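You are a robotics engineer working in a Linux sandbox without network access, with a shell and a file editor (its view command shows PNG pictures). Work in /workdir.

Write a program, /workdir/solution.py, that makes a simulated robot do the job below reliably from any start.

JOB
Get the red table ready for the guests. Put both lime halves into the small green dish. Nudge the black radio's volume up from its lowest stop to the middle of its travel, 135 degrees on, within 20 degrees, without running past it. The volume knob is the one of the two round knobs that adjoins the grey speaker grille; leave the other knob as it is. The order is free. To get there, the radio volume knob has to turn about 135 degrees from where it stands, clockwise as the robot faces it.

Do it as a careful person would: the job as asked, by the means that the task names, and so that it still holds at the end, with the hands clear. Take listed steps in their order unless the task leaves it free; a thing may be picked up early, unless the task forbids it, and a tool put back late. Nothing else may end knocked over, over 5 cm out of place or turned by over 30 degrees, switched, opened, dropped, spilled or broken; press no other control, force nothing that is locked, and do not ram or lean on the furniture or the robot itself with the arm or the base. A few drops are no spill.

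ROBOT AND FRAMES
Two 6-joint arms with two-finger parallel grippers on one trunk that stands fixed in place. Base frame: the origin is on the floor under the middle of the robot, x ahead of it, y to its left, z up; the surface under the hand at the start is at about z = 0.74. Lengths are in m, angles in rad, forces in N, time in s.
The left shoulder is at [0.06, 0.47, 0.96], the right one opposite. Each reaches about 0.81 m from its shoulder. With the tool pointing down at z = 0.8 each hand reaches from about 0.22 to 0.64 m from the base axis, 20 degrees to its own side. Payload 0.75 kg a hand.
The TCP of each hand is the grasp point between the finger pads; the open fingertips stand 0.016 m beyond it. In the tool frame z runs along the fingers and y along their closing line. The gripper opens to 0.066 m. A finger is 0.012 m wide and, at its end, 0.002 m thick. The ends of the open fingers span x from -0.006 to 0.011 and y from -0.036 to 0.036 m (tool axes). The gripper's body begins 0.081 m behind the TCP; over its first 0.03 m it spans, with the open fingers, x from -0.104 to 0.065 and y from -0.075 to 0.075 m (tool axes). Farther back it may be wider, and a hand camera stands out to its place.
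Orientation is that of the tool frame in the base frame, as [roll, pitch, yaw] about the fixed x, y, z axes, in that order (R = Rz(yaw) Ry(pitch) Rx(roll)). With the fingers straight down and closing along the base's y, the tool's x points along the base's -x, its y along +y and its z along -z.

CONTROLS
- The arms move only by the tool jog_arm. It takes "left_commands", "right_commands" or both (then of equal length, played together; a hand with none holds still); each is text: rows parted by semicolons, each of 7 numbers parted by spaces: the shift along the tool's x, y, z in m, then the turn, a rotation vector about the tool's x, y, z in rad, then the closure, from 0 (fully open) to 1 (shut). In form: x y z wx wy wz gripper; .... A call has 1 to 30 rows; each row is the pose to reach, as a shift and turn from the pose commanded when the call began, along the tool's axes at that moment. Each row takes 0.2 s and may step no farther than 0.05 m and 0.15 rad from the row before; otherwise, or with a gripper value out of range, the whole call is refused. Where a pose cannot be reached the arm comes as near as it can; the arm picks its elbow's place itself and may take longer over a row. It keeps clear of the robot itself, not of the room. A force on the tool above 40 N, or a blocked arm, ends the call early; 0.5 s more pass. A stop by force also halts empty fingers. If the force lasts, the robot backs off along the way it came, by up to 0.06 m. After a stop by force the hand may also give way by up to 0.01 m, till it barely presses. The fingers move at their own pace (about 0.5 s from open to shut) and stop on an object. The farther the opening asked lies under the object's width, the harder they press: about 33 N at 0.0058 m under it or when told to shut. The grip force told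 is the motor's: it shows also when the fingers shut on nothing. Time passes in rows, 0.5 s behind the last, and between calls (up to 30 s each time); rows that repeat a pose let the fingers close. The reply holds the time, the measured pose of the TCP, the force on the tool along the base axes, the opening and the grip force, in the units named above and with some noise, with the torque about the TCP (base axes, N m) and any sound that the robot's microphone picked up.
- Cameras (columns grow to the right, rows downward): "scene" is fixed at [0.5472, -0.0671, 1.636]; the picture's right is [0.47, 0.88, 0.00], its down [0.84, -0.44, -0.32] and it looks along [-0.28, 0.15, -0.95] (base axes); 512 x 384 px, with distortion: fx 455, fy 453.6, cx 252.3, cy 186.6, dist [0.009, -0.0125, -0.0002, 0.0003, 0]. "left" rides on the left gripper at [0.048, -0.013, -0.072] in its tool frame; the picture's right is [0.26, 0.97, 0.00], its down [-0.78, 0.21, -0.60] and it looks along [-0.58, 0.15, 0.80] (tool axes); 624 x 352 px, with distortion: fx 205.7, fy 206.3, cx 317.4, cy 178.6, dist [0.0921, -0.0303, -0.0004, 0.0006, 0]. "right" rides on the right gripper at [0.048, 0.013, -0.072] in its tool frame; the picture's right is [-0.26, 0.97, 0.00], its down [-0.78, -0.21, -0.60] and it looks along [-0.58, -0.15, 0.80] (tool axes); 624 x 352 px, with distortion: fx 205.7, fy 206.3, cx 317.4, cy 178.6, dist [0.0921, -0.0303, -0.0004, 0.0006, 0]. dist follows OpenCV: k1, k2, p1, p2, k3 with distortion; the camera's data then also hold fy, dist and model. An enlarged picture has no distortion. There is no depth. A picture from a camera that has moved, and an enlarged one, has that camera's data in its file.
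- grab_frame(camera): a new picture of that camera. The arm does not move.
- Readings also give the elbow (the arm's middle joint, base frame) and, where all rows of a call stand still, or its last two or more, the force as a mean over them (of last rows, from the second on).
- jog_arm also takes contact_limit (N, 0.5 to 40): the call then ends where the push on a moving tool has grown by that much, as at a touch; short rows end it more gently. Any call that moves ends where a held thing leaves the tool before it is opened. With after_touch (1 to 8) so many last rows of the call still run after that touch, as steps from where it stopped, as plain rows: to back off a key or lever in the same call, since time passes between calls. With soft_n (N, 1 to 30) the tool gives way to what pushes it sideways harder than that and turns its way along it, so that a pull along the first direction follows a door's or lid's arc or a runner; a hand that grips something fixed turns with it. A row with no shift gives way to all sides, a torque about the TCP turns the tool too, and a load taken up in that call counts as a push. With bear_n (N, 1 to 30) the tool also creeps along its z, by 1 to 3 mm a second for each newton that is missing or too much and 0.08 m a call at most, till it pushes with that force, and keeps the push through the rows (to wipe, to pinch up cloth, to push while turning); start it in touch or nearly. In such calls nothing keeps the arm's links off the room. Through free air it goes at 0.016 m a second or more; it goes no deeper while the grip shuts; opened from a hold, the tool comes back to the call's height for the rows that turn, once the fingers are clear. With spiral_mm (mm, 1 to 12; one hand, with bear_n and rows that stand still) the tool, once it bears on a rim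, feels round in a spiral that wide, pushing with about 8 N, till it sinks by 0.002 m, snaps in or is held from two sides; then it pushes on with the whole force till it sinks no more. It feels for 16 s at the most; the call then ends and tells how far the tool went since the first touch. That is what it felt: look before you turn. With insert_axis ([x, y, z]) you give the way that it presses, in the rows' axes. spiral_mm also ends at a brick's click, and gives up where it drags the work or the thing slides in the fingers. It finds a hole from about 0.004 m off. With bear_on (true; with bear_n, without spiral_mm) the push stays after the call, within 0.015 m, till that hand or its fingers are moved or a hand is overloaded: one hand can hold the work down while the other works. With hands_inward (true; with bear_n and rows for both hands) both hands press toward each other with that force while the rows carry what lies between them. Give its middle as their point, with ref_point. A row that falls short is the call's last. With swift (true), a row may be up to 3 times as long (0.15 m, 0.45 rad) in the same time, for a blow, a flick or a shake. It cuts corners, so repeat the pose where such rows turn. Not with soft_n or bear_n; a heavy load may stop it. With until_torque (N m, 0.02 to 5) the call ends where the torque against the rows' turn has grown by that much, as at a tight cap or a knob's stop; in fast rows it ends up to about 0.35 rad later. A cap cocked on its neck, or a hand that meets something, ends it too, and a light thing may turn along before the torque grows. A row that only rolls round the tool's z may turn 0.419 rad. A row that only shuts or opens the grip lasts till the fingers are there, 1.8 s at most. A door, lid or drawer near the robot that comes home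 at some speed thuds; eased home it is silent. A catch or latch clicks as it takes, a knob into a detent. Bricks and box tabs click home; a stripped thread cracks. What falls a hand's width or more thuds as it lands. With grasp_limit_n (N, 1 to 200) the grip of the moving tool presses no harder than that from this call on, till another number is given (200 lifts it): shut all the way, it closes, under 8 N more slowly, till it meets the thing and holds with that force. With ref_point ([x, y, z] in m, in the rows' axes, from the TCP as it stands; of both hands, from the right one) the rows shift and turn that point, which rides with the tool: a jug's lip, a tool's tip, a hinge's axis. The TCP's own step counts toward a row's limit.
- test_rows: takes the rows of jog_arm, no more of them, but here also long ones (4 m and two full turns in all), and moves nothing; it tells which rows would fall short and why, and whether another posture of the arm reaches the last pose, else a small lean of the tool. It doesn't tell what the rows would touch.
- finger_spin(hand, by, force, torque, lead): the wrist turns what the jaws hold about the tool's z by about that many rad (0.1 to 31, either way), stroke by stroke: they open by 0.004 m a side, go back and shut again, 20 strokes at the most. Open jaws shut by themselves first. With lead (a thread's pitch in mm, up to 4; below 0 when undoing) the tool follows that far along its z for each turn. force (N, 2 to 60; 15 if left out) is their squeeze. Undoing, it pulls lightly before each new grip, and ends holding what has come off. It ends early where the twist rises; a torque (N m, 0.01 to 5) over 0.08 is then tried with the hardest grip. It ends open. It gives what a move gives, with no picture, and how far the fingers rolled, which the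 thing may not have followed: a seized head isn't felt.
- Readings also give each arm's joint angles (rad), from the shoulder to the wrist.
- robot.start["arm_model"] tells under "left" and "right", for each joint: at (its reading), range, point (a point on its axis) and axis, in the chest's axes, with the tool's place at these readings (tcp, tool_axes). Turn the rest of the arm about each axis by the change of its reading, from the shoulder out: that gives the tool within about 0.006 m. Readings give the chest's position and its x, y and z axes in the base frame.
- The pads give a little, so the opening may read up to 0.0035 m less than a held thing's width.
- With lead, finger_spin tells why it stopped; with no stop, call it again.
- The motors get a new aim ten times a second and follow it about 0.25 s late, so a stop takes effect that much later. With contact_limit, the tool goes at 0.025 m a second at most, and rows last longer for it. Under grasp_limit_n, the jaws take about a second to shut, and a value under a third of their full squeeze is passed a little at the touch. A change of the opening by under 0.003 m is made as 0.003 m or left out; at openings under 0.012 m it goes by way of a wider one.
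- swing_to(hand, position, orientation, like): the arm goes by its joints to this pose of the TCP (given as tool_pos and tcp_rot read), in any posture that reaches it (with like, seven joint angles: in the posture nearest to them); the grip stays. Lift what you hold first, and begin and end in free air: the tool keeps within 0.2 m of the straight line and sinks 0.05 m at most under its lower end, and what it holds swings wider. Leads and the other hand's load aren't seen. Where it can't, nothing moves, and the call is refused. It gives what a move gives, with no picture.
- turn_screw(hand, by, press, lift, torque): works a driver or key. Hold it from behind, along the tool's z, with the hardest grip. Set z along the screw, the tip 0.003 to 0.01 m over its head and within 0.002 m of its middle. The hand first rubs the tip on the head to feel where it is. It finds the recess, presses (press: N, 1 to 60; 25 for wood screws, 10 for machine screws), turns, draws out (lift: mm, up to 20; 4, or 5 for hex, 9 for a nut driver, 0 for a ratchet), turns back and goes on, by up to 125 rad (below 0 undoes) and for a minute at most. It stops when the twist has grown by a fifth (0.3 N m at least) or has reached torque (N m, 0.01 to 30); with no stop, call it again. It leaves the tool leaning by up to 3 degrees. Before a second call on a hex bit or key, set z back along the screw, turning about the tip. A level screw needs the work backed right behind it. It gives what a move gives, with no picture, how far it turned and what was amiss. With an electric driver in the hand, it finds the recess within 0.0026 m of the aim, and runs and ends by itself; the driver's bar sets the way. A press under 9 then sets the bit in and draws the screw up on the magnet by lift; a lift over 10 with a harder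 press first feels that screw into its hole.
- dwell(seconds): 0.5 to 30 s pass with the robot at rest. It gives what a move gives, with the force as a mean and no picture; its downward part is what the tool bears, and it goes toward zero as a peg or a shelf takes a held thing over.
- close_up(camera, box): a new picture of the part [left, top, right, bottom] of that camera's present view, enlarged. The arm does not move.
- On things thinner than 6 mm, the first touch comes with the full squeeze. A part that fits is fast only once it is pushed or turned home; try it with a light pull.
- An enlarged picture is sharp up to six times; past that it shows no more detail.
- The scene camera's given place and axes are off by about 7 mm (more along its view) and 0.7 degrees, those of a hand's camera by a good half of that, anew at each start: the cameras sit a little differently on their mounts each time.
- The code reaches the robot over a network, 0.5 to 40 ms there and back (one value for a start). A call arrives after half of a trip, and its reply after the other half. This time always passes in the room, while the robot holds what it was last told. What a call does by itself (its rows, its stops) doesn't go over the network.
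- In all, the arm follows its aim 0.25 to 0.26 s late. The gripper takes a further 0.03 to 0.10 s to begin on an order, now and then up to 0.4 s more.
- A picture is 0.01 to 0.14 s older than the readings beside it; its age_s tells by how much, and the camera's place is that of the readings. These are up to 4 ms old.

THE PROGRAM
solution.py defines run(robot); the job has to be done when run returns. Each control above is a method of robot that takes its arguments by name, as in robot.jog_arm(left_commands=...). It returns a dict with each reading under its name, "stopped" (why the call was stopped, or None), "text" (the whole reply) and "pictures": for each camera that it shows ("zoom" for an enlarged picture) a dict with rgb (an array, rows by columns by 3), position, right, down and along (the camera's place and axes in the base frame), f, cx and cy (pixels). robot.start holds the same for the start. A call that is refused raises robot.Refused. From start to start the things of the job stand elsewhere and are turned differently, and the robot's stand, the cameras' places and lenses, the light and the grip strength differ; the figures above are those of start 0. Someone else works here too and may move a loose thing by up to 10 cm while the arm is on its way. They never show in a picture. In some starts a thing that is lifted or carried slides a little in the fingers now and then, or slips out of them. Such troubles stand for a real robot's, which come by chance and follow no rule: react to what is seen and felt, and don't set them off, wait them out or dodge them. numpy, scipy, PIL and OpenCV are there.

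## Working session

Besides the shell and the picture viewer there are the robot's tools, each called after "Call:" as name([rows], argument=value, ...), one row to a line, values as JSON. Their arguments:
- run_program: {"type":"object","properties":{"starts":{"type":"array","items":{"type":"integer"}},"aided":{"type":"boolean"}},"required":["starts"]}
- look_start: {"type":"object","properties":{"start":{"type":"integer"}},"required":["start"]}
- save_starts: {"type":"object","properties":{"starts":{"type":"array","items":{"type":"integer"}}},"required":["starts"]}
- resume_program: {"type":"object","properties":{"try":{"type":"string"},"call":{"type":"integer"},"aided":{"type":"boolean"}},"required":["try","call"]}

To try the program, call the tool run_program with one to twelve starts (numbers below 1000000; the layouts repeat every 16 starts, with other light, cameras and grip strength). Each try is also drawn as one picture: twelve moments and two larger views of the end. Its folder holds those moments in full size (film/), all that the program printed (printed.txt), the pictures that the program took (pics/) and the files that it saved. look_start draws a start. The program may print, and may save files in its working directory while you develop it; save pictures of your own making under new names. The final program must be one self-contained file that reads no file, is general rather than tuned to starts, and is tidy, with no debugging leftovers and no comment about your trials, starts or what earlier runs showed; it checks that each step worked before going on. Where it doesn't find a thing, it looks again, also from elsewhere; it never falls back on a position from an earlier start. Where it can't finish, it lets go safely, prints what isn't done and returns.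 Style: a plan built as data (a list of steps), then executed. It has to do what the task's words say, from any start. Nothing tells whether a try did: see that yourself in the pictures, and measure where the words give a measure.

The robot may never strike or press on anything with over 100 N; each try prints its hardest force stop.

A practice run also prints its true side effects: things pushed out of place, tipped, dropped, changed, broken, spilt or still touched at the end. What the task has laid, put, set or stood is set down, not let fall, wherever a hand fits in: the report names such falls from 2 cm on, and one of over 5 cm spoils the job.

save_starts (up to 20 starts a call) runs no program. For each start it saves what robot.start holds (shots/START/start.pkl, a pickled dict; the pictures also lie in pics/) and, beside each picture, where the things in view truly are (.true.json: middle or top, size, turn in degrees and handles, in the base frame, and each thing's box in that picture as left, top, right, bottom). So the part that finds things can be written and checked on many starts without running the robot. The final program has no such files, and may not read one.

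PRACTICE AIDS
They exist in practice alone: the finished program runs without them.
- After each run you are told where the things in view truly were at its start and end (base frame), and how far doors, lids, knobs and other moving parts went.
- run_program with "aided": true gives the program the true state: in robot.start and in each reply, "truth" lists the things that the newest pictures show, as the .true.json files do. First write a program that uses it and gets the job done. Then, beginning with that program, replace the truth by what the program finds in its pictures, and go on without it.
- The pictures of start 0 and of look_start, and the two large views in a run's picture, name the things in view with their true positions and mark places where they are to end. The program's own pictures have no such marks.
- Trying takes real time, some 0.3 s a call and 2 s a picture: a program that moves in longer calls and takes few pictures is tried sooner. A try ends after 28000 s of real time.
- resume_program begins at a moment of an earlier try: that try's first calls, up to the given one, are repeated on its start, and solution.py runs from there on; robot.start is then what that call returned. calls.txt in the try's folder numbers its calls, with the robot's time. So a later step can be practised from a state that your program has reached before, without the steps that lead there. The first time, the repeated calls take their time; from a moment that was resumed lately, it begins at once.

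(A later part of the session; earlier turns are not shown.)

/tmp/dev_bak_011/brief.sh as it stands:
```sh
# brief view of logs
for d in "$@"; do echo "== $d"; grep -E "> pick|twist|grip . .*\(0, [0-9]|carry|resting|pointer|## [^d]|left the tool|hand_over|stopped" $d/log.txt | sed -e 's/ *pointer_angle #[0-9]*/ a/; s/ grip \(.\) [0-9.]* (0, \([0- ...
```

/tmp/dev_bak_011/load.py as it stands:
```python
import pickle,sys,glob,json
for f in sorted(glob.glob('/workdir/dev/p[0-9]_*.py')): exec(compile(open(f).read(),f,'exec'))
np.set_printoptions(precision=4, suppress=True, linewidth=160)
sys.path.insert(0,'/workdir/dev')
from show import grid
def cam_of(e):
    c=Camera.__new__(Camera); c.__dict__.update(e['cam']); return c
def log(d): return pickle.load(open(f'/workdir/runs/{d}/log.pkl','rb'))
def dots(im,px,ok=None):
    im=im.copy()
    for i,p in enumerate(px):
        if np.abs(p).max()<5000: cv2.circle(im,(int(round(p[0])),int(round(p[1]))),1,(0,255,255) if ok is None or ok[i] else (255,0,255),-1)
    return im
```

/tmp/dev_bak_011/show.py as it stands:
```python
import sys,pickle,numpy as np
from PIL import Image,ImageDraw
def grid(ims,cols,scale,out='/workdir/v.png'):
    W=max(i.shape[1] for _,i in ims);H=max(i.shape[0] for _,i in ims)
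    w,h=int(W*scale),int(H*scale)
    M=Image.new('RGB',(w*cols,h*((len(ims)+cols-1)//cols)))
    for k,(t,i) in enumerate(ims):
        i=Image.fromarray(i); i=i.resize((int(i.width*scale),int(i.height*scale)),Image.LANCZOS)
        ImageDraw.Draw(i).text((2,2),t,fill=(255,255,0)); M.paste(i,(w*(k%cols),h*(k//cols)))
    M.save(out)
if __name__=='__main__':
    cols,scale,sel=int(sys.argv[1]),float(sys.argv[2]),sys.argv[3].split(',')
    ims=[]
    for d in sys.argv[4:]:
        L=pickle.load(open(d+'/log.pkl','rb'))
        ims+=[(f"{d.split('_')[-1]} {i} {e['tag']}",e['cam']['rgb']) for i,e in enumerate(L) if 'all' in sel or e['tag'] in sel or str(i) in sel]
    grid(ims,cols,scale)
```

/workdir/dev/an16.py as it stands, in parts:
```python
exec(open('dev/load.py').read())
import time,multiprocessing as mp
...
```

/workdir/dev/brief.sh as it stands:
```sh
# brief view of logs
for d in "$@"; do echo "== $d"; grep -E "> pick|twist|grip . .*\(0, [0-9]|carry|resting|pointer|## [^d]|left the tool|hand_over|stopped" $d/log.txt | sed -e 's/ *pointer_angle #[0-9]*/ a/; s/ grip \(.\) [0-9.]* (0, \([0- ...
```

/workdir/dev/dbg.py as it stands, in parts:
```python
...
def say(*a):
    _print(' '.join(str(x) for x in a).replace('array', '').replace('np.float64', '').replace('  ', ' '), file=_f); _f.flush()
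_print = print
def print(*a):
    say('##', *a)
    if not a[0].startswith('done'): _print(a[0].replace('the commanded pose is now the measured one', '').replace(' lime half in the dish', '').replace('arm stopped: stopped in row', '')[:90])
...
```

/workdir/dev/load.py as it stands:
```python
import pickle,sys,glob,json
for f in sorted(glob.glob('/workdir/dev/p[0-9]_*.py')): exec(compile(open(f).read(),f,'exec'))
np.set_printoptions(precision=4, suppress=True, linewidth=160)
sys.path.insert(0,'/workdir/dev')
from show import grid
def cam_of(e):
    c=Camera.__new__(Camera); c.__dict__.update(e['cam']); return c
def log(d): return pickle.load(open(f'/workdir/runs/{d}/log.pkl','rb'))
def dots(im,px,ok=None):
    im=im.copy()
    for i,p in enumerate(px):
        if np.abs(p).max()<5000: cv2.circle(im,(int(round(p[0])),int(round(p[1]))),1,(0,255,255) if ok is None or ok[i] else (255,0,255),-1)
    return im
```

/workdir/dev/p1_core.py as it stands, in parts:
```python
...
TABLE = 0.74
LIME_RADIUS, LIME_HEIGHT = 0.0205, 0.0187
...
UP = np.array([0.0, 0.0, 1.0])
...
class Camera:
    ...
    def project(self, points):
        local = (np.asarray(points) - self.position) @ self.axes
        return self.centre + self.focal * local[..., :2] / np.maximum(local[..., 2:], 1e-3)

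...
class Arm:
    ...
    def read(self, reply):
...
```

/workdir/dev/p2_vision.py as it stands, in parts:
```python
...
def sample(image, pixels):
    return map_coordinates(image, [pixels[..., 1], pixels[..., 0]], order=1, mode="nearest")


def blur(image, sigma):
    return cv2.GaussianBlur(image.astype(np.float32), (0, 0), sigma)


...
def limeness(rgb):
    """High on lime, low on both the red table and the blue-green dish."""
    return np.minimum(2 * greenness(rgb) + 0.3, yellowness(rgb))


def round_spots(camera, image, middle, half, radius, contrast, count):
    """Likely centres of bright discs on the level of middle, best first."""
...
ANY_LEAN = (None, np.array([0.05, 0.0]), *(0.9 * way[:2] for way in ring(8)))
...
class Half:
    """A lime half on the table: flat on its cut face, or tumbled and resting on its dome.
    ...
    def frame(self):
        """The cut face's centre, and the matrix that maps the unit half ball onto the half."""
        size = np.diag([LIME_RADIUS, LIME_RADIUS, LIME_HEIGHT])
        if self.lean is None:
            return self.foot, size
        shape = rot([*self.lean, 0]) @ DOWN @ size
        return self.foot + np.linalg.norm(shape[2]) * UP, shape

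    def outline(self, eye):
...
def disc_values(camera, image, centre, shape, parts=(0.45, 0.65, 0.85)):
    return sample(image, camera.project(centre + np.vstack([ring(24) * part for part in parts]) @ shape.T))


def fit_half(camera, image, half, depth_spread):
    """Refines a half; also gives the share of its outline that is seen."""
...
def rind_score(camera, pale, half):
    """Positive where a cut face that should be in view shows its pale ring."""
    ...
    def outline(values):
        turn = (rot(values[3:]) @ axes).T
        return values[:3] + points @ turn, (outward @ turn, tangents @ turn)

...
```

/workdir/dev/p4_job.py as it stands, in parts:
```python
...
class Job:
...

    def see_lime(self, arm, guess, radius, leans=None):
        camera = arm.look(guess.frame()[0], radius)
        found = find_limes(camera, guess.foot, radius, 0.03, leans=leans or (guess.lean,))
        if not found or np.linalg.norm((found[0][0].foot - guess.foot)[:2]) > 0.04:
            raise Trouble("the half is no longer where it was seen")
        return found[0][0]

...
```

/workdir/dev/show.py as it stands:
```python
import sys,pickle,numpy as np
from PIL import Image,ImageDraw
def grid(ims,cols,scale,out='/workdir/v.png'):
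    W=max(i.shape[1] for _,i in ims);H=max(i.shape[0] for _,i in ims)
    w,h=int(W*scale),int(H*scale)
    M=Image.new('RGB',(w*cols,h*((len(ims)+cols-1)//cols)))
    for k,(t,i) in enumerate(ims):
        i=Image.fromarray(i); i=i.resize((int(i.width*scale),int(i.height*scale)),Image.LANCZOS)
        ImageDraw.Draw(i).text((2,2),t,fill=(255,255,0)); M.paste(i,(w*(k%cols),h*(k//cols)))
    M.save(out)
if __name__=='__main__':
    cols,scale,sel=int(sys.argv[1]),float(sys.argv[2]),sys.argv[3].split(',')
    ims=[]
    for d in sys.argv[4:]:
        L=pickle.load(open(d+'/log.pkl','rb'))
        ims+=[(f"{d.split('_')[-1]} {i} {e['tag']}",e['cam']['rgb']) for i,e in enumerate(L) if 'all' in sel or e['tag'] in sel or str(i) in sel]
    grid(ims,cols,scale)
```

Call:
run_program(starts=[7,18,30,34,37,44])

```text
start 7: the program ran to its end; ended at 248 s after 169 calls; force stops 0; side effects: none; picture: runs/012_start7/film.png
truly, at the start (base frame, m): lime half middle [0.38, -0.09, 0.75], turned -144.0 degrees; lime dish middle [0.373, 0.159, 0.76], turned -157.0 degrees; lime half middle [0.267, 0.107, 0.75], turned 111.0 degrees; radio volume knob middle [0.461, -0.202, 0.796], turned to 0.0 degrees (shut 0.0, open 270.0); radio middle [0.512, -0.15, 0.836], turned -90.0 degrees; radio tuning knob middle [0.461, -0.249, 0.796], turned to 0.0 degrees (shut 0.0, open 270.0); domino 3-3 middle [0.31, -0.336, 0.744], turned 87.0 degrees; domino 1-3 middle [0.37, -0.336, 0.744], turned 91.0 degrees; domino 0-4 middle [0.25, -0.336, 0.744], turned 92.0 degrees; domino 6-6 middle [0.43, -0.336, 0.744], turned 86.0 degrees; domino 1-6 middle [0.31, -0.37, 0.744], turned 89.0 degrees; domino 1-2 middle [0.37, -0.37, 0.744], turned 93.0 degrees;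 domino 4-6 middle [0.25, -0.37, 0.744], turned 94.0 degrees; domino 0-1 middle [0.43, -0.37, 0.744], turned 88.0 degrees; domino 4-5 middle [0.31, -0.404, 0.744], turned 91.0 degrees; domino 0-6 middle [0.37, -0.404, 0.744], turned 86.0 degrees
truly, at the end (base frame, m): lime half middle [0.381, 0.157, 0.754], turned 155.0 degrees; lime dish middle [0.373, 0.159, 0.76], turned -158.0 degrees; lime half middle [0.352, 0.147, 0.762], turned 128.0 degrees; radio volume knob middle [0.461, -0.202, 0.796], turned to 129.6 degrees (shut 0.0, open 270.0); domino 0-0 middle [0.25, -0.404, 0.744], turned 87.0 degrees; domino 2-4 middle [0.25, -0.438, 0.744], turned 89.0 degrees; domino 4-5 middle [0.31, -0.404, 0.744], turned 91.0 degrees; domino 3-4 middle [0.31, -0.438, 0.744], turned 93.0 degrees; domino 4-6 middle [0.25, -0.37, 0.744], turned 94.0 degrees; domino 2-6 middle [0.25, -0.472, 0.744], turned 91.0 degrees; domino 1-6 middle [0.31, -0.37, 0.744], turned 89.0 degrees; domino 2-5 middle [0.31, -0.472, 0.744], turned 86.0 degrees; domino 0-4 middle [0.25, -0.336, 0.744], turned 92.0 degrees; domino 3-3 middle [0.31, -0.336, 0.744], turned 87.0 degrees; domino 3-5 middle [0.25, -0.506, 0.744], turned 93.0 degrees; domino 2-3 middle [0.31, -0.506, 0.744], turned 88.0 degrees
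truly, parts that move: radio volume knob turns from 0 (shut) to 270 (open) degrees: 0 at the start, 0 to 129.6 on the way, 129.6 at the end; radio tuning knob turns from 0 (shut) to 270 (open) degrees: 0 at the start, 0 to 0 on the way, 0 at the end
first: the left  6 (left hand): the held thing left the tool; 
second: the left  9 (left hand): the held thing left the tool;

start 18: the program ran to its end; ended at 180 s after 130 calls; force stops 0; side effects: none; picture: runs/012_start18/film.png
truly, at the start (base frame, m): lime half middle [0.476, 0.018, 0.75], turned 14.0 degrees; lime dish middle [0.534, 0.205, 0.76], turned -79.0 degrees; lime half middle [0.329, -0.025, 0.75], turned -161.0 degrees; radio volume knob middle [0.561, -0.152, 0.796], turned to 0.0 degrees (shut 0.0, open 270.0); radio tuning knob middle [0.561, -0.199, 0.796], turned to 0.0 degrees (shut 0.0, open 270.0); domino 3-3 middle [0.41, -0.286, 0.744], turned 87.0 degrees; domino 0-4 middle [0.35, -0.286, 0.744], turned 92.0 degrees; domino 1-3 middle [0.47, -0.286, 0.744], turned 91.0 degrees; radio middle [0.612, -0.1, 0.836], turned -90.0 degrees; domino 1-6 middle [0.41, -0.32, 0.744], turned 89.0 degrees; domino 4-6 middle [0.35, -0.32, 0.744], turned 94.0 degrees; domino 1-2 middle [0.47, -0.32, 0.744], turned 93.0 degrees; domino 6-6 middle [0.53, -0.286, 0.744], turned 86.0 degrees; domino 4-5 middle [0.41, -0.354, 0.744], turned 91.0 degrees; domino 0-0 middle [0.35, -0.354, 0.744], turned 87.0 degrees; domino 0-6 middle [0.47, -0.354, 0.744], turned 86.0 degrees
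truly, at the end (base frame, m): lime half middle [0.522, 0.19, 0.765], turned 73.0 degrees; lime dish middle [0.533, 0.203, 0.76], turned -81.0 degrees; lime half middle [0.54, 0.202, 0.754], turned -152.0 degrees; radio volume knob middle [0.562, -0.15, 0.796], turned to 136.6 degrees (shut 0.0, open 270.0); domino 2-6 middle [0.35, -0.422, 0.744], turned 91.0 degrees; domino 2-4 middle [0.35, -0.388, 0.744], turned 89.0 degrees; domino 3-5 middle [0.35, -0.456, 0.744], turned 93.0 degrees; domino 0-0 middle [0.35, -0.354, 0.744], turned 87.0 degrees; domino 0-3 middle [0.35, -0.49, 0.744], turned 86.0 degrees; domino 4-6 middle [0.35, -0.32, 0.744], turned 94.0 degrees; domino 2-5 middle [0.41, -0.422, 0.744], turned 86.0 degrees; domino 3-4 middle [0.41, -0.388, 0.744], turned 93.0 degrees; domino 2-3 middle [0.41, -0.456, 0.744], turned 88.0 degrees; domino 4-5 middle [0.41, -0.354, 0.744], turned 91.0 degrees; domino 1-1 middle [0.41, -0.49, 0.744], turned 90.0 degrees; domino 0-4 middle [0.35, -0.286, 0.744], turned 92.0 degrees
truly, parts that move: radio volume knob turns from 0 (shut) to 270 (open) degrees: 0 at the start, 0 to 136.6 on the way, 136.6 at the end; radio tuning knob turns from 0 (shut) to 270 (open) degrees: 0 at the start, 0 to 0 on the way, 0 at the end

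start 30: the program ran to its end; ended at 228 s after 135 calls; force stops 0; side effects: none; picture: runs/012_start30/film.png
truly, at the start (base frame, m): lime half middle [0.362, -0.101, 0.75], turned 44.0 degrees; lime dish middle [0.426, 0.008, 0.76], turned 68.0 degrees; lime half middle [0.297, 0.057, 0.75], turned 37.0 degrees; radio volume knob middle [0.511, -0.202, 0.796], turned to 0.0 degrees (shut 0.0, open 270.0); radio tuning knob middle [0.511, -0.249, 0.796], turned to 0.0 degrees (shut 0.0, open 270.0); radio middle [0.562, -0.15, 0.836], turned -90.0 degrees; domino 0-4 middle [0.3, -0.336, 0.744], turned 92.0 degrees; domino 3-3 middle [0.36, -0.336, 0.744], turned 87.0 degrees; domino 1-3 middle [0.42, -0.336, 0.744], turned 91.0 degrees; domino 4-6 middle [0.3, -0.37, 0.744], turned 94.0 degrees; domino 1-6 middle [0.36, -0.37, 0.744], turned 89.0 degrees; domino 1-2 middle [0.42, -0.37, 0.744], turned 93.0 degrees; domino 6-6 middle [0.48, -0.336, 0.744], turned 86.0 degrees; domino 0-0 middle [0.3, -0.404, 0.744], turned 87.0 degrees; domino 4-5 middle [0.36, -0.404, 0.744], turned 91.0 degrees; domino 0-6 middle [0.42, -0.404, 0.744], turned 86.0 degrees
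truly, at the end (base frame, m): lime half middle [0.434, 0.011, 0.754], turned 43.0 degrees; lime dish middle [0.427, 0.008, 0.76], turned 67.0 degrees; lime half middle [0.41, 0.012, 0.765], turned 76.0 degrees; radio volume knob middle [0.513, -0.201, 0.796], turned to 133.2 degrees (shut 0.0, open 270.0); domino 2-4 middle [0.3, -0.438, 0.744], turned 89.0 degrees; domino 0-0 middle [0.3, -0.404, 0.744], turned 87.0 degrees; domino 2-6 middle [0.3, -0.472, 0.744], turned 91.0 degrees; domino 4-6 middle [0.3, -0.37, 0.744], turned 94.0 degrees; domino 3-5 middle [0.3, -0.506, 0.744], turned 93.0 degrees; domino 3-4 middle [0.36, -0.438, 0.744], turned 93.0 degrees; domino 4-5 middle [0.36, -0.404, 0.744], turned 91.0 degrees; domino 0-4 middle [0.3, -0.336, 0.744], turned 92.0 degrees; domino 2-5 middle [0.36, -0.472, 0.744], turned 86.0 degrees; domino 1-6 middle [0.36, -0.37, 0.744], turned 89.0 degrees; domino 0-3 middle [0.3, -0.54, 0.744], turned 86.0 degrees; domino 2-3 middle [0.36, -0.506, 0.744], turned 88.0 degrees
truly, parts that move: radio volume knob turns from 0 (shut) to 270 (open) degrees: 0 at the start, 0 to 133.2 on the way, 133.2 at the end; radio tuning knob turns from 0 (shut) to 270 (open) degrees: 0 at the start, 0 to 0 on the way, 0 at the end
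second: the left  8 (left hand): the held thing left the tool;

start 34: the program ran to its end; ended at 214 s after 160 calls; force stops 0; side effects: none; picture: runs/012_start34/film.png
truly, at the start (base frame, m): lime half middle [0.476, 0.018, 0.75], turned 14.0 degrees; lime dish middle [0.534, 0.205, 0.76], turned -79.0 degrees; lime half middle [0.329, -0.025, 0.75], turned -161.0 degrees; radio volume knob middle [0.561, -0.152, 0.796], turned to 0.0 degrees (shut 0.0, open 270.0); domino 0-4 middle [0.35, -0.286, 0.744], turned 92.0 degrees; domino 3-3 middle [0.41, -0.286, 0.744], turned 87.0 degrees; radio tuning knob middle [0.561, -0.199, 0.796], turned to 0.0 degrees (shut 0.0, open 270.0); domino 4-6 middle [0.35, -0.32, 0.744], turned 94.0 degrees; domino 1-6 middle [0.41, -0.32, 0.744], turned 89.0 degrees; domino 1-3 middle [0.47, -0.286, 0.744], turned 91.0 degrees; radio middle [0.612, -0.1, 0.836], turned -90.0 degrees; domino 0-0 middle [0.35, -0.354, 0.744], turned 87.0 degrees; domino 1-2 middle [0.47, -0.32, 0.744], turned 93.0 degrees; domino 4-5 middle [0.41, -0.354, 0.744], turned 91.0 degrees; domino 6-6 middle [0.53, -0.286, 0.744], turned 86.0 degrees; domino 2-4 middle [0.35, -0.388, 0.744], turned 89.0 degrees
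truly, at the end (base frame, m): lime half middle [0.526, 0.186, 0.765], turned 58.0 degrees; lime dish middle [0.534, 0.203, 0.76], turned -77.0 degrees; lime half middle [0.537, 0.205, 0.754], turned -139.0 degrees; radio volume knob middle [0.56, -0.151, 0.796], turned to 130.8 degrees (shut 0.0, open 270.0); domino 2-6 middle [0.35, -0.422, 0.744], turned 91.0 degrees; domino 3-5 middle [0.35, -0.456, 0.744], turned 93.0 degrees; domino 2-4 middle [0.35, -0.388, 0.744], turned 89.0 degrees; domino 0-3 middle [0.35, -0.49, 0.744], turned 86.0 degrees; domino 0-0 middle [0.35, -0.354, 0.744], turned 87.0 degrees; domino 4-6 middle [0.35, -0.32, 0.744], turned 94.0 degrees; domino 2-5 middle [0.41, -0.422, 0.744], turned 86.0 degrees; domino 2-3 middle [0.41, -0.456, 0.744], turned 88.0 degrees; domino 3-4 middle [0.41, -0.388, 0.744], turned 93.0 degrees; domino 1-1 middle [0.41, -0.49, 0.744], turned 90.0 degrees; domino 4-5 middle [0.41, -0.354, 0.744], turned 91.0 degrees; domino 0-4 middle [0.35, -0.286, 0.744], turned 92.0 degrees
truly, parts that move: radio volume knob turns from 0 (shut) to 270 (open) degrees: 0 at the start, 0 to 130.8 on the way, 130.8 at the end; radio tuning knob turns from 0 (shut) to 270 (open) degrees: 0 at the start, 0 to 0 on the way, 0 at the end

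start 37: the program ran to its end; ended at 272 s after 160 calls; force stops 0; side effects: none; picture: runs/012_start37/film.png
truly, at the start (base frame, m): lime half middle [0.366, -0.074, 0.75], turned 49.0 degrees; lime dish middle [0.391, 0.207, 0.76], turned 119.0 degrees; lime half middle [0.264, 0.212, 0.75], turned 105.0 degrees; radio volume knob middle [0.461, -0.152, 0.796], turned to 0.0 degrees (shut 0.0, open 270.0); radio middle [0.512, -0.1, 0.836], turned -90.0 degrees; radio tuning knob middle [0.461, -0.199, 0.796], turned to 0.0 degrees (shut 0.0, open 270.0); domino 1-3 middle [0.37, -0.286, 0.744], turned 91.0 degrees; domino 3-3 middle [0.31, -0.286, 0.744], turned 87.0 degrees; domino 6-6 middle [0.43, -0.286, 0.744], turned 86.0 degrees; domino 0-4 middle [0.25, -0.286, 0.744], turned 92.0 degrees; domino 1-2 middle [0.37, -0.32, 0.744], turned 93.0 degrees; domino 1-6 middle [0.31, -0.32, 0.744], turned 89.0 degrees; domino 0-1 middle [0.43, -0.32, 0.744], turned 88.0 degrees; domino 4-6 middle [0.25, -0.32, 0.744], turned 94.0 degrees; domino 0-6 middle [0.37, -0.354, 0.744], turned 86.0 degrees; domino 4-5 middle [0.31, -0.354, 0.744], turned 91.0 degrees
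truly, at the end (base frame, m): lime half middle [0.406, 0.201, 0.764], turned 77.0 degrees; lime dish middle [0.391, 0.207, 0.76], turned 119.0 degrees; lime half middle [0.384, 0.209, 0.754], turned 85.0 degrees; radio volume knob middle [0.461, -0.151, 0.796], turned to 130.2 degrees (shut 0.0, open 270.0); domino 2-6 middle [0.25, -0.422, 0.744], turned 91.0 degrees; domino 2-4 middle [0.25, -0.388, 0.744], turned 89.0 degrees; domino 3-5 middle [0.25, -0.456, 0.744], turned 93.0 degrees; domino 2-5 middle [0.31, -0.422, 0.744], turned 86.0 degrees; domino 3-4 middle [0.31, -0.388, 0.744], turned 93.0 degrees; domino 2-3 middle [0.31, -0.456, 0.744], turned 88.0 degrees; domino 0-0 middle [0.25, -0.354, 0.744], turned 87.0 degrees; domino 0-3 middle [0.25, -0.49, 0.744], turned 86.0 degrees; domino 4-5 middle [0.31, -0.354, 0.744], turned 91.0 degrees; domino 1-1 middle [0.31, -0.49, 0.744], turned 90.0 degrees; domino 4-6 middle [0.25, -0.32, 0.744], turned 94.0 degrees; domino 4-4 middle [0.37, -0.422, 0.744], turned 90.0 degrees
truly, parts that move: radio volume knob turns from 0 (shut) to 270 (open) degrees: 0 at the start, 0 to 130.2 on the way, 130.2 at the end; radio tuning knob turns from 0 (shut) to 270 (open) degrees: 0 at the start, 0 to 0 on the way, 0 at the end

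start 44: the program ran to its end; ended at 200 s after 143 calls; force stops 0; side effects: none; picture: runs/012_start44/film.png
truly, at the start (base frame, m): lime half middle [0.293, -0.069, 0.75], turned -162.0 degrees; lime dish middle [0.512, 0.064, 0.76], turned -178.0 degrees; lime half middle [0.333, 0.147, 0.75], turned 108.0 degrees; radio volume knob middle [0.511, -0.202, 0.796], turned to 0.0 degrees (shut 0.0, open 270.0); radio middle [0.562, -0.15, 0.836], turned -90.0 degrees; radio tuning knob middle [0.511, -0.249, 0.796], turned to 0.0 degrees (shut 0.0, open 270.0); domino 0-4 middle [0.3, -0.336, 0.744], turned 92.0 degrees; domino 3-3 middle [0.36, -0.336, 0.744], turned 87.0 degrees; domino 1-3 middle [0.42, -0.336, 0.744], turned 91.0 degrees; domino 4-6 middle [0.3, -0.37, 0.744], turned 94.0 degrees; domino 1-6 middle [0.36, -0.37, 0.744], turned 89.0 degrees; domino 1-2 middle [0.42, -0.37, 0.744], turned 93.0 degrees; domino 6-6 middle [0.48, -0.336, 0.744], turned 86.0 degrees; domino 0-0 middle [0.3, -0.404, 0.744], turned 87.0 degrees; domino 4-5 middle [0.36, -0.404, 0.744], turned 91.0 degrees; domino 0-1 middle [0.48, -0.37, 0.744], turned 88.0 degrees
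truly, at the end (base frame, m): lime half middle [0.512, 0.086, 0.764], turned -119.0 degrees; lime dish middle [0.511, 0.071, 0.76], turned -179.0 degrees; lime half middle [0.509, 0.063, 0.754], turned 171.0 degrees; radio volume knob middle [0.511, -0.202, 0.796], turned to 134.8 degrees (shut 0.0, open 270.0); domino 0-0 middle [0.3, -0.404, 0.744], turned 87.0 degrees; domino 2-4 middle [0.3, -0.438, 0.744], turned 89.0 degrees; domino 4-6 middle [0.3, -0.37, 0.744], turned 94.0 degrees; domino 2-6 middle [0.3, -0.472, 0.744], turned 91.0 degrees; domino 0-4 middle [0.3, -0.336, 0.744], turned 92.0 degrees; domino 4-5 middle [0.36, -0.404, 0.744], turned 91.0 degrees; domino 3-5 middle [0.3, -0.506, 0.744], turned 93.0 degrees; domino 3-4 middle [0.36, -0.438, 0.744], turned 93.0 degrees; domino 1-6 middle [0.36, -0.37, 0.744], turned 89.0 degrees; domino 2-5 middle [0.36, -0.472, 0.744], turned 86.0 degrees; domino 3-3 middle [0.36, -0.336, 0.744], turned 87.0 degrees; domino 0-3 middle [0.3, -0.54, 0.744], turned 86.0 degrees
truly, parts that move: radio volume knob turns from 0 (shut) to 270 (open) degrees: 0 at the start, 0 to 134.8 on the way, 134.8 at the end; radio tuning knob turns from 0 (shut) to 270 (open) degrees: 0 at the start, 0 to 0 on the way, 0 at the end
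first: the left  4 (left hand): the held thing left the tool;
```

```bash
cd /workdir; sh dev/brief.sh runs/012_start*; grep -B9 -A3 "held thing" runs/012_start7/log.txt | grep -v "^##" | cut -c1-130
```

```text
== runs/012_start18

> left [ 0.3091 -0.0261 0.74 ] (-30, 8); tw [-1.4 -0.7 -0.9]; g6 0.0386 4.7 ; c -20 8.0; rp [ 0.006 -0.002 0.0063];
> left [0.4552 0.0196 0.74 ] (-180, -24); tw [-1.9 0.6 -1.2]; g6 0.0378 4.2 ; c -130 -24.0; rp [-0.012 -0.014 0.0233]; tw [-0.8 -0.7 -1.4]; a 0.6; g14 0.0285 14.3 ; a 35.4; g14 0.0289 13.4 ; a 77.5; g14 0.0277 13.1 ; a 101.3; g14 0.0281 13.5 ; a 136.8;
== runs/012_start30

> right [ 0.3532 -0.0888 0.74 ] (30, 16); tw [ 0.5 -2.2 0.6]; g6 0.0368 5.1 ; c 30 16.0; rp [0.006 0.002 0.0052];
> left [0.2877 0.0689 0.74 ] (-30, 0); tw [ 1.9 -0.4 0.4]; g6 0.0397 5.0 ; c -70 8.0; SLIP t113.3 r8;## second lime half in the dish: the left arm stopped: stopped in row ; g6 0.0 0.0 ; tw [ 1.3 -0.3 2.2]; a 0.7; g14 0.029 12.6 ; a 42.0; g14 0.029 12.5 ; a 90.0; g14 0.0287 12.1 ; a 133.2;
== runs/012_start34

> left [ 0.3272 -0.0224 0.74 ] (-30, 8); tw [-2.4 0. -0.5]; g6 0.0381 4.7 ; c -10 8.0; rp [0.002 0. 0.0046];
> left [0.4745 0.0231 0.74 ] (-180, -24); tw [-2. -0. -0.2]; g6 0.0397 4.2 ; c -130 -24.0; rp [-0.01 -0.014 0.0232]; tw [-0.9 -0.9 -1.1]; a 0.7; g14 0.0285 12.2 ; a 29.6; g14 0.0282 12.2 ; a 54.5; g14 0.0285 12.7 ; a 91.3; g14 0.0288 11.7 ; a 115.9; g19.5 0.0269 21.3 ; a 130.6;
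== runs/012_start37

> left [0.267 0.22 0.74 ] (0, -8); tw [ 3.7 -3.8 -0.2]; g6 0.0388 3.4 ; c -20 -8.0; rp [-0.006 0.002 0.0053];
> left [ 0.365 -0.0664 0.74 ] (-50, 32); tw [ 0.1 -3.6 -2.6]; g6 0.0363 4.5 ; c -20 16.0; rp [ 0.012 -0.004 0.018]; tw [-0.9 -0.5 -1.3]; a 0.3; g14 0.0289 13.0 ; a 25.6; g19.5 0.0279 19.2 ; a 55.8; g19.5 0.0279 19.4 ; a 91.2; g19.5 0.0285 19.2 ; a 120.4; g19.5 0.027 20.1 ; a 130.4;
== runs/012_start44

> left [0.3195 0.1631 0.74 ] (10, -24); tw [0. 0. 0.]; g6 0.0371 4.4 ; c 90 -24.0; SLIP t50.9 r4;## first lime half in the dish: the left arm stopped: stopped in row 4; g6 0.0 0.0 ;
> left [0.3007 0.0986 0.74 ] (30, -24); tw [ 2.4 -4.1 1. ]; g6 0.0605 4.7 ; g6 0.0408 2.9 ; c 90 -24.0; rp [ 0. -0.01 0.0099];
> left [ 0.2807 -0.0581 0.74 ] (40, -24); tw [ 0.3 -4.2 1. ]; g6 0.0401 4.2 ; c 90 -24.0; rp [0. 0.02 0.028]; tw [-1.3 1.7 -1.6]; a 0.6; g14 0.0292 12.3 ; a 45.6; g14 0.0289 13.1 ; a 91.3; g14 0.0289 12.7 ; a 134.2;
== runs/012_start7

> left [0.2876 0.1003 0.74 ] (10, 0); tw [-1.4 3.3 0.3]; g6 0.04 5.9 ; c -20 -0.0; SLIP t59.7 r6;## first lime half in the dish: the left arm stopped: stopped in row 6; g6 0.0 0.8 ;
> left [ 0.4018 -0.0974 0.74 ] (-50, 32); tw [-3. 2.5 1.1]; g6 0.037 4.3 ; c -110 16.0; rp [-0.002 -0.004 0.0106];
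> left [0.3297 0.114 0.74 ] (30, 0); tw [-1.6 0.7 0.7]; g6 0.0393 5.9 ; c -20 -0.0; SLIP t159.9 r9;## second lime half in the dish: the left arm stopped: stopped in row ; g6 0.002 0.1 ; tw [0.2 3. 0.4]; a 0.8; g14 0.0293 12.5 ; a 40.0; g14 0.0293 12.5 ; a 90.7; g14 0.0293 12.9 ; a 129.1;
 mv l 49.6 1 [0.267 0.099 0.78 ] e [-1.2 -1.1 0.6] F [6.9, -14.7, -6.2] w 0.066 
 find_limes #13 [(([0.2663, 0.098 , 0.7376]), '', 1.2)]
 mv l 51.0 1 [0.266 0.098 0.756] e [-0.2 1.7 -0.3] F [1.8, -3.6, 8.5] w 0.0658 
 find_limes #14 [(([0.2662, 0.0984, 0.7384]), '', 1.16)]
 grip l 54.0 (0, 6) 0.04 5.9 
 mv l 55.1 1 [0.267 0.099 0.769] e [-0.4 1.2 -0.3] F [-1.8, 3.0, -9.1] w 0.0398 
> put_in_dish left
 carry yaw -20.0 tilt -0.0
 mv l 57.1 1 [0.266 0.1  0.809] e [0.1 0.2 1. ] F [-3.3, 2.4, -8.4] w 0.0398 
 mv l 59.7 1 [0.371 0.151 0.809] e [-4.3 -2.9 -1.1] F [-2.3, 1.4, -1.5] w 0.0165 stopped in row 6 (left hand): the held thing left
 grip l 60.5 (0, 6) 0.0 0.8 
 mv l 61.8 1 [0.368 0.149 0.868] e [-1.1 -0. -3.1] F [-1.7, 3.2, -9.3] w 0.0 
 grip l 62.9 (0.066,) 0.066 0.2 
--
 mv l 148.7 1 [0.313 0.112 0.798] e [-0.9 -0.7 -1.2] F [4.4, -5.5, 3.7] w 0.066 
 find_limes #33 [(([0.3128, 0.1133, 0.7543]), '', 1.07)]
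 mv l 150.3 1 [0.313 0.113 0.772] e [2.2 1. 1.4] F [3.0, -5.2, 5.6] w 0.066 
 find_limes #34 [(([0.312 , 0.1144, 0.753 ]), '', 0.95)]
 grip l 153.6 (0, 6) 0.0393 5.9 
 mv l 154.8 1 [0.316 0.116 0.786] e [ -0.1  0.7 -10.2] F [-3.1, 2.5, -9.9] w 0.0393 
> put_in_dish left
 carry yaw -20.0 tilt -0.0
 mv l 156.8 1 [0.315 0.117 0.826] e [ 1.2 -1.6 -0.2] F [-3.3, 2.5, -9.2] w 0.0393 
 mv l 159.9 3 [0.379 0.152 0.826] e [-1.5 -0.6 1.1] F [-3.2, 3.3, -1.4] w 0.0215 stopped in row 9 (left hand): the held thing left
 grip l 160.8 (0, 6) 0.002 0.1 
 mv l 162.2 1 [0.377 0.151 0.887] e [-1.1 1.7 -3.1] F [-1.9, 1.5, -9.2] w 0.0 
 grip l 163.3 (0.066,) 0.066 0.0 
```

```bash
cd /workdir; grep -A22 "> pick" runs/012_start44/log.txt | grep -v "^##" | cut -c1-130 | head -75; grep -B14 -A10 "0.7543" runs/012_start7/log.txt | cut -c1-170; python3 dev/show.py 3 0.6 29,30,31,32,33,34 runs/012_start7
```

```text
> pick left [0.3195 0.1631 0.74 ] (10, -24)
 mv l 36.2 1 [0.373 0.173 0.873] e [-1.1 -0.1 -0.7] F [-13.5, 11.4, -1.0] w 0.066 
 mv l 37.0 1 [0.365 0.171 0.855] e [ 0.5 -1.5 0.2] F [3.1, -2.1, 4.7] w 0.066 
 find_limes #9 [(([0.3292, 0.1492, 0.7414]), '', 1.2)]
 mv l 39.3 1 [0.351 0.153 0.802] e [ 0.2 -0.8 -0.4] F [3.5, -2.6, 4.1] w 0.066 
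 find_limes #10 [(([0.3286, 0.1285, 0.7426]), '', 1.2)]
 twist [0. 0. 0.] [0. 0. 0.]
 mv l 40.6 1 [0.342 0.131 0.784] e [ 4.1 -2.9 2.2] F [-11.1, 11.1, 4.4] w 0.066 
 mv l 41.4 1 [0.342 0.131 0.784] e [-0.1 0.2 -1.9] F [7.2, -5.5, -0.4] w 0.066 
 find_limes #11 [(([0.3199, 0.0919, 0.7436]), '', 0.85)]
 mv l 43.3 1 [0.323 0.093 0.763] e [1. 0.3 0. ] F [-10.0, 11.7, 4.9] w 0.066 
 find_limes #12 [(([0.3217, 0.0937, 0.7417]), '', 1.18)]
 grip l 46.2 (0, 6) 0.0371 4.4 
 mv l 47.3 1 [0.326 0.09 0.777] e [-4.  2.3 -8.2] F [-2.6, 3.7, -6.9] w 0.0371 
> put_in_dish left
 carry yaw 90.0 tilt -24.0
 mv l 50.9 1 [0.322 0.092 0.817] e [ 0.3 -0.4 -0.1] F [-2.9, 3.1, -0.2] w 0.0078 stopped in row 4 (left hand): the held thing left
 grip l 51.6 (0, 6) 0.0 0.0 
 mv l 53.0 1 [0.347 0.095 0.871] e [ 0.5 1.3 -4. ] F [-2.3, 1.3, -8.2] w 0.0 
 grip l 54.1 (0.066,) 0.066 0.2 
 mv l 56.9 1 [0.27 0.42 1.03] e [-4.4 0.3 0. ] F [9.8, -2.9, 4.3] w 0.066 
> survey
--
> pick left [0.3007 0.0986 0.74 ] (30, -24)
 mv l 68.6 1 [0.348 0.126 0.873] e [-3.1 0. -1.1] F [-13.2, 10.8, -0.3] w 0.066 
 mv l 69.4 1 [0.341 0.122 0.855] e [ 3.5 -2.2 2.1] F [3.5, -2.1, 4.1] w 0.066 
 find_limes #17 [(([0.3117, 0.0881, 0.741 ]), '', 1.2)]
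 mv l 72.3 1 [0.331 0.099 0.801] e [ 1.2 -0.9 1.3] F [-9.5, 10.0, 3.9] w 0.066 
 find_limes #18 [(([0.3162, 0.0906, 0.74 ]), '', 1.2)]
 twist [ 2.4 -4.1 1. ] [ 2.4 -4.1 1. ]
 mv l 73.4 1 [0.332 0.1  0.78 ] e [-2.2 -2.2 -0.2] F [-12.5, 10.6, 2.7] w 0.066 
 mv l 74.1 1 [0.332 0.1  0.78 ] e [ 0.1 -1.4 -0.5] F [-12.1, 10.8, 2.4] w 0.066 
 find_limes #19 [(([0.3211, 0.091 , 0.7409]), '', 1.2)]
 mv l 75.4 1 [0.324 0.093 0.76 ] e [-0.8 1.7 0.9] F [7.1, -1.7, 9.2] w 0.066 
 find_limes #20 [(([0.3215, 0.0915, 0.7422]), '', 1.16)]
 grip l 81.0 (0, 6) 0.0605 4.7 
 mv l 82.4 1 [0.323 0.097 0.762] e [-2.3 3. -1.7] F [5.8, -1.8, 2.6] w 0.0517 
 grip l 83.3 (0, 6) 0.0408 2.9 
 mv l 84.5 1 [0.319 0.098 0.775] e [ -4.6  4.7 -11.8] F [11.3, -10.9, -9.3] w 0.0398 
> put_in_dish left
 carry yaw 90.0 tilt -24.0
 mv l 86.3 1 [0.314 0.103 0.815] e [-0.1 0.8 -1.7] F [-2.7, 1.2, -8.8] w 0.0398 
 mv l 89.1 1 [0.519 0.078 0.815] e [-1.5 1.6 -3.8] F [-20.4, 12.2, 3.4] w 0.0398 
 find_dish #21 (([0.5178, 0.0731, 0.7783]), 0.75)
 find_limes #21 [(([0.5168, 0.0777, 0.7942]), '', 1.05)]
 resting_place #21 [ 0.   -0.01  0.0099]
--
> pick left [ 0.2807 -0.0581 0.74 ] (40, -24)
 mv l 116.6 3 [ 0.322 -0.023 0.873] e [-0.  2.2 1.9] F [-14.4, 17.6, -0.2] w 0.066 
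 mv l 117.5 1 [ 0.316 -0.028 0.855] e [-0.2 0.7 -3.4] F [5.4, -4.0, 5.1] w 0.066 
 find_limes #27 [(([ 0.3017, -0.0557, 0.7342]), '', 1.18)]
 mv l 120.0 1 [ 0.318 -0.042 0.794] e [ 1.6 -1.9 3. ] F [-13.9, 19.2, 3.7] w 0.066 
 find_limes #28 [(([ 0.3016, -0.0573, 0.7366]), '', 1.2)]
 twist [-2.1 -0.1 -0.1] [ 0.3 -4.2 1. ]
 mv l 121.2 1 [ 0.312 -0.051 0.778] e [ 2.1 2.2 -1.9] F [-16.5, 22.5, 4.3] w 0.066 
 mv l 121.9 1 [ 0.312 -0.051 0.778] e [ 0.1 -1.9 1.7] F [-16.3, 22.8, 3.8] w 0.066 
 find_limes #29 [(([ 0.3018, -0.058 , 0.7374]), '', 1.1)]
 mv l 123.4 1 [ 0.304 -0.056 0.756] e [0.6 0.3 1.5] F [2.0, 0.5, 8.1] w 0.0653 
 find_limes #30 [(([ 0.302 , -0.0576, 0.7381]), '', 1.14)]
 grip l 126.9 (0, 6) 0.0401 4.2 
 mv l 128.5 1 [ 0.306 -0.057 0.772] e [ -2.3  2.1 -10.3] F [0.7, -0.1, -8.0] w 0.0394 
> put_in_dish left
 carry yaw 90.0 tilt -24.0
 mv l 130.2 1 [ 0.303 -0.055 0.812] e [ 1.3 -0.7 -0.9] F [-1.9, 2.7, -7.7] w 0.0394 
 mv l 133.8 3 [0.524 0.081 0.812] e [-0.9 -1.1 -0.5] F [-21.3, 14.7, 1.2] w 0.0394 
 find_dish #31 (([0.5168, 0.0735, 0.7782]), 0.77)
 find_limes #31 [(([0.5236, 0.0762, 0.795 ]), '', 1.01)]
 resting_place #31 [0.  0.02 0.028]
 mv l 135.3 1 [0.517 0.097 0.808] e [-4.2 -5.7 0.6] F [22.5, -14.9, -5.8] w 0.0394 
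 mv l 136.1 1 [0.517 0.097 0.808] e [-1.1 -0.9 -0.2] F [4.6, -4.2, -7.1] w 0.0394 
 find_limes #28 [(([0.3297, 0.114 , 0.7439]), ([ -6., -34.]), 1.32)]
 find_limes #29 []
 find_limes #30 []
## done: first lime half in the dish
> pick left [0.3297 0.114 0.74 ] (30, 0)
 mv l 139.8 3 [0.33 0.114 0.891] e [2.1 0.6 5.4] F [-9.5, 14.4, -2.5] w 0.066 
 mv l 140.6 1 [0.33 0.114 0.871] e [-4.4 -3.7 -0.8] F [3.5, -4.7, 6.6] w 0.066 
 find_limes #31 [(([0.3112, 0.109 , 0.7614]), '', 1.2), (([0.3772, 0.1375, 0.7382]), '', 1.16), (([0.3569, 0.1179, 0.7645]), ([34., 16.]), 0.57)]
 mv l 145.9 1 [0.311 0.109 0.824] e [-0.6 0.3 -1.3] F [3.0, -3.9, 4.9] w 0.066 
 find_limes #32 [(([0.3112, 0.11 , 0.7564]), '', 1.14)]
 twist [ 1.4 -1.8 -0.4] [-1.6 0.7 0.7]
 mv l 147.3 1 [0.313 0.112 0.798] e [-6.9 -4.2 -1.3] F [1.5, -4.7, 6.0] w 0.066 
 mv l 148.0 1 [0.313 0.112 0.798] e [-0.4 -3.2 1.8] F [-8.7, 11.9, 0.1] w 0.066 
 mv l 148.7 1 [0.313 0.112 0.798] e [-0.9 -0.7 -1.2] F [4.4, -5.5, 3.7] w 0.066 
 find_limes #33 [(([0.3128, 0.1133, 0.7543]), '', 1.07)]
 mv l 150.3 1 [0.313 0.113 0.772] e [2.2 1. 1.4] F [3.0, -5.2, 5.6] w 0.066 
 find_limes #34 [(([0.312 , 0.1144, 0.753 ]), '', 0.95)]
 grip l 153.6 (0, 6) 0.0393 5.9 
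 mv l 154.8 1 [0.316 0.116 0.786] e [ -0.1  0.7 -10.2] F [-3.1, 2.5, -9.9] w 0.0393 
> put_in_dish left
 carry yaw -20.0 tilt -0.0
 mv l 156.8 1 [0.315 0.117 0.826] e [ 1.2 -1.6 -0.2] F [-3.3, 2.5, -9.2] w 0.0393 
 mv l 159.9 3 [0.379 0.152 0.826] e [-1.5 -0.6 1.1] F [-3.2, 3.3, -1.4] w 0.0215 stopped in row 9 (left hand): the held thing left the tool; the commanded pose is now the
## second lime half in the dish: the left arm stopped: stopped in row 9 (left hand): the held thing left the tool; the commanded pose is now the measured one
 grip l 160.8 (0, 6) 0.002 0.1 
```

View /workdir/v.png

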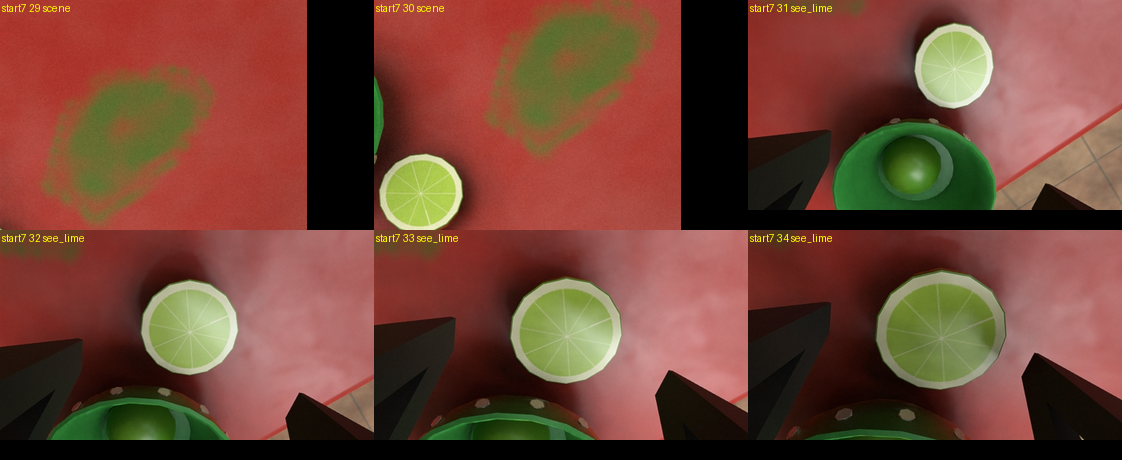

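```bash
cd /workdir; cat > dev/an19.py <<'E'
exec(open('dev/load.py').read())
import os
def hyp(c,mid,half,spread):
    image=limeness(c.rgb); pale=np.log(blur(c.rgb.min(axis=-1),0.8)+15); r,g,b=np.moveaxis(blur(c.rgb,1),-1,0)
    sp=[s for s in round_spots(c,image,mid+0.003*UP,half,LIME_RADIUS,0.1,6) if np.linalg.norm((s-mid)[:2])<0.035][:1]
    for spot in sp:
        out=[]
        for lean in ANY_LEAN:
            rise=0.003 if lean is None else LIME_HEIGHT
            foot=spot+(c.position-spot)*(rise-0.003)/(c.position-spot)[2]-rise*UP
            h,s=fit_half(c,image,Half(foot,lean),spread)
            if lean is None:
                px=c.project(h.outline(c.position)[0]); m=px.mean(0)
                v=[np.median(sample(pale,m+(px-m)*k)) for k in (0.92,0.75,0.6)]
                flat=(round(s,2),round(h.foot[2],3),'ring',round(v[0]-(v[1]+v[2])/2,2),'gb',round(np.median(disc_values(c,(g-b)/(g+20),*h.frame())),2))
            else: out.append((round(s+rind_score(c,pale,h),2),round(s,2),np.degrees(h.lean).round().tolist(),round(h.foot[2],3)))
        return flat,max(out)
for d in sorted(os.listdir('runs')):
    if d[:3] not in('009','010','012') and d not in('011_start30','011_start27'): continue
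    L=log(d); n=0
    for i,e in enumerate(L):
        if e['tag']=='see_lime' and e['radius']==0.06:
            print(d,i,str(hyp(cam_of(e),e['at']*[1,1,0]+TABLE*UP,0.06,0.03)).replace('np.float64','').replace('np.float32',''))
E
python3 dev/an19.py
```

```text
010_start0 8 (((0.96), (0.743), 'ring', (-0.22), 'gb', (0.63)), ((0.68), (0.98), [-8.0, 4.0], (0.724)))
010_start0 13 (((1.0), (0.738), 'ring', (-0.25), 'gb', (0.66)), ((0.7), (1.0), [9.0, 6.0], (0.721)))
010_start0 25 (((0.96), (0.738), 'ring', (-0.26), 'gb', (0.59)), ((0.7), (1.0), [-4.0, 13.0], (0.721)))
010_start0 38 (((0.5), (0.763), 'ring', (-0.02), 'gb', (0.21)), ((1.38), (0.98), [-13.0, -65.0], (0.742)))
010_start10 9 (((0.98), (0.74), 'ring', (-0.2), 'gb', (0.66)), ((0.68), (0.98), [4.0, 0.0], (0.723)))
010_start10 16 (((1.0), (0.741), 'ring', (-0.23), 'gb', (0.65)), ((0.7), (1.0), [5.0, -4.0], (0.724)))
010_start10 23 (((1.0), (0.743), 'ring', (-0.22), 'gb', (0.65)), ((0.7), (1.0), [3.0, -6.0], (0.726)))
010_start10 30 (((0.96), (0.741), 'ring', (-0.26), 'gb', (0.68)), ((0.7), (1.0), [-8.0, 7.0], (0.725)))
010_start10 37 (((1.0), (0.746), 'ring', (-0.26), 'gb', (0.67)), ((0.7), (1.0), [-7.0, -4.0], (0.728)))
010_start10 44 (((0.88), (0.736), 'ring', (-0.18), 'gb', (0.67)), ((0.73), (0.73), [-44.0, 63.0], (0.715)))
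010_start10 55 (((0.9), (0.736), 'ring', (-0.2), 'gb', (0.67)), ((0.75), (0.75), [-44.0, 58.0], (0.715)))
010_start10 66 (((0.88), (0.736), 'ring', (-0.19), 'gb', (0.67)), ((0.75), (0.75), [-43.0, 54.0], (0.714)))
010_start10 74 (((0.48), (0.746), 'ring', (0.18), 'gb', (0.56)), ((1.34), (0.94), [-9.0, -66.0], (0.745)))
010_start6 9 (((1.0), (0.73), 'ring', (-0.23), 'gb', (0.63)), ((0.7), (1.0), [13.0, 9.0], (0.713)))
010_start6 17 (((1.0), (0.736), 'ring', (-0.25), 'gb', (0.62)), ((0.7), (1.0), [8.0, -6.0], (0.719)))
010_start6 27 (((1.0), (0.758), 'ring', (0.73), 'gb', (0.52)), ((1.4), (1.0), [5.0, -0.0], (0.744)))
011_start27 8 (((1.0), (0.736), 'ring', (-0.17), 'gb', (0.65)), ((0.7), (1.0), [12.0, -15.0], (0.717)))
011_start27 17 (((0.88), (0.735), 'ring', (-0.21), 'gb', (0.65)), ((0.57), (0.88), [-4.0, 1.0], (0.718)))
011_start30 11 (((1.0), (0.737), 'ring', (-0.19), 'gb', (0.66)), ((0.7), (1.0), [17.0, -30.0], (0.718)))
011_start30 20 (((1.0), (0.736), 'ring', (-0.18), 'gb', (0.67)), ((0.7), (1.0), [20.0, -33.0], (0.718)))
011_start30 30 (((1.0), (0.737), 'ring', (-0.21), 'gb', (0.67)), ((0.7), (1.0), [16.0, -30.0], (0.718)))
011_start30 42 (((1.0), (0.737), 'ring', (-0.24), 'gb', (0.67)), ((0.7), (1.0), [11.0, -29.0], (0.718)))
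011_start30 53 (((1.0), (0.737), 'ring', (-0.24), 'gb', (0.67)), ((0.7), (1.0), [11.0, -32.0], (0.718)))
011_start30 62 (((1.0), (0.737), 'ring', (-0.24), 'gb', (0.67)), ((0.7), (1.0), [16.0, -29.0], (0.718)))
011_start30 71 (((1.0), (0.737), 'ring', (-0.22), 'gb', (0.68)), ((0.7), (1.0), [17.0, -31.0], (0.718)))
011_start30 82 (((0.54), (0.751), 'ring', (-0.28), 'gb', (0.56)), ((1.28), (0.88), [6.0, 37.0], (0.742)))
012_start18 8 (((1.0), (0.739), 'ring', (-0.19), 'gb', (0.65)), ((0.7), (1.0), [2.0, -8.0], (0.722)))
012_start18 17 (((1.0), (0.739), 'ring', (-0.28), 'gb', (0.66)), ((0.7), (1.0), [3.0, -6.0], (0.722)))
012_start30 11 (((1.0), (0.738), 'ring', (-0.18), 'gb', (0.67)), ((0.7), (1.0), [7.0, -51.0], (0.721)))
012_start30 23 (((1.0), (0.741), 'ring', (-0.29), 'gb', (0.68)), ((0.7), (1.0), [-3.0, -5.0], (0.724)))
012_start34 11 (((1.0), (0.738), 'ring', (-0.21), 'gb', (0.69)), ((0.7), (1.0), [4.0, -10.0], (0.72)))
012_start34 23 (((1.0), (0.736), 'ring', (-0.2), 'gb', (0.7)), ((0.7), (1.0), [7.0, -8.0], (0.719)))
012_start37 12 (((1.0), (0.741), 'ring', (-0.18), 'gb', (0.7)), ((0.7), (1.0), [9.0, -2.0], (0.724)))
012_start37 24 (((1.0), (0.741), 'ring', (-0.24), 'gb', (0.63)), ((0.7), (1.0), [-55.0, -65.0], (0.721)))
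012_start44 9 (((1.0), (0.741), 'ring', (-0.21), 'gb', (0.66)), ((0.7), (1.0), [5.0, 12.0], (0.724)))
012_start44 17 (((1.0), (0.741), 'ring', (-0.23), 'gb', (0.66)), ((0.7), (1.0), [2.0, 12.0], (0.723)))
012_start44 27 (((0.98), (0.734), 'ring', (-0.24), 'gb', (0.63)), ((0.7), (1.0), [8.0, 7.0], (0.718)))
012_start7 9 (((1.0), (0.732), 'ring', (-0.22), 'gb', (0.63)), ((0.7), (1.0), [16.0, -7.0], (0.715)))
012_start7 20 (((1.0), (0.744), 'ring', (-0.23), 'gb', (0.62)), ((0.7), (1.0), [-61.0, -39.0], (0.724)))
012_start7 31 (((1.0), (0.761), 'ring', (0.22), 'gb', (0.21)), ((1.09), (1.0), [26.0, -16.0], (0.746)))
```

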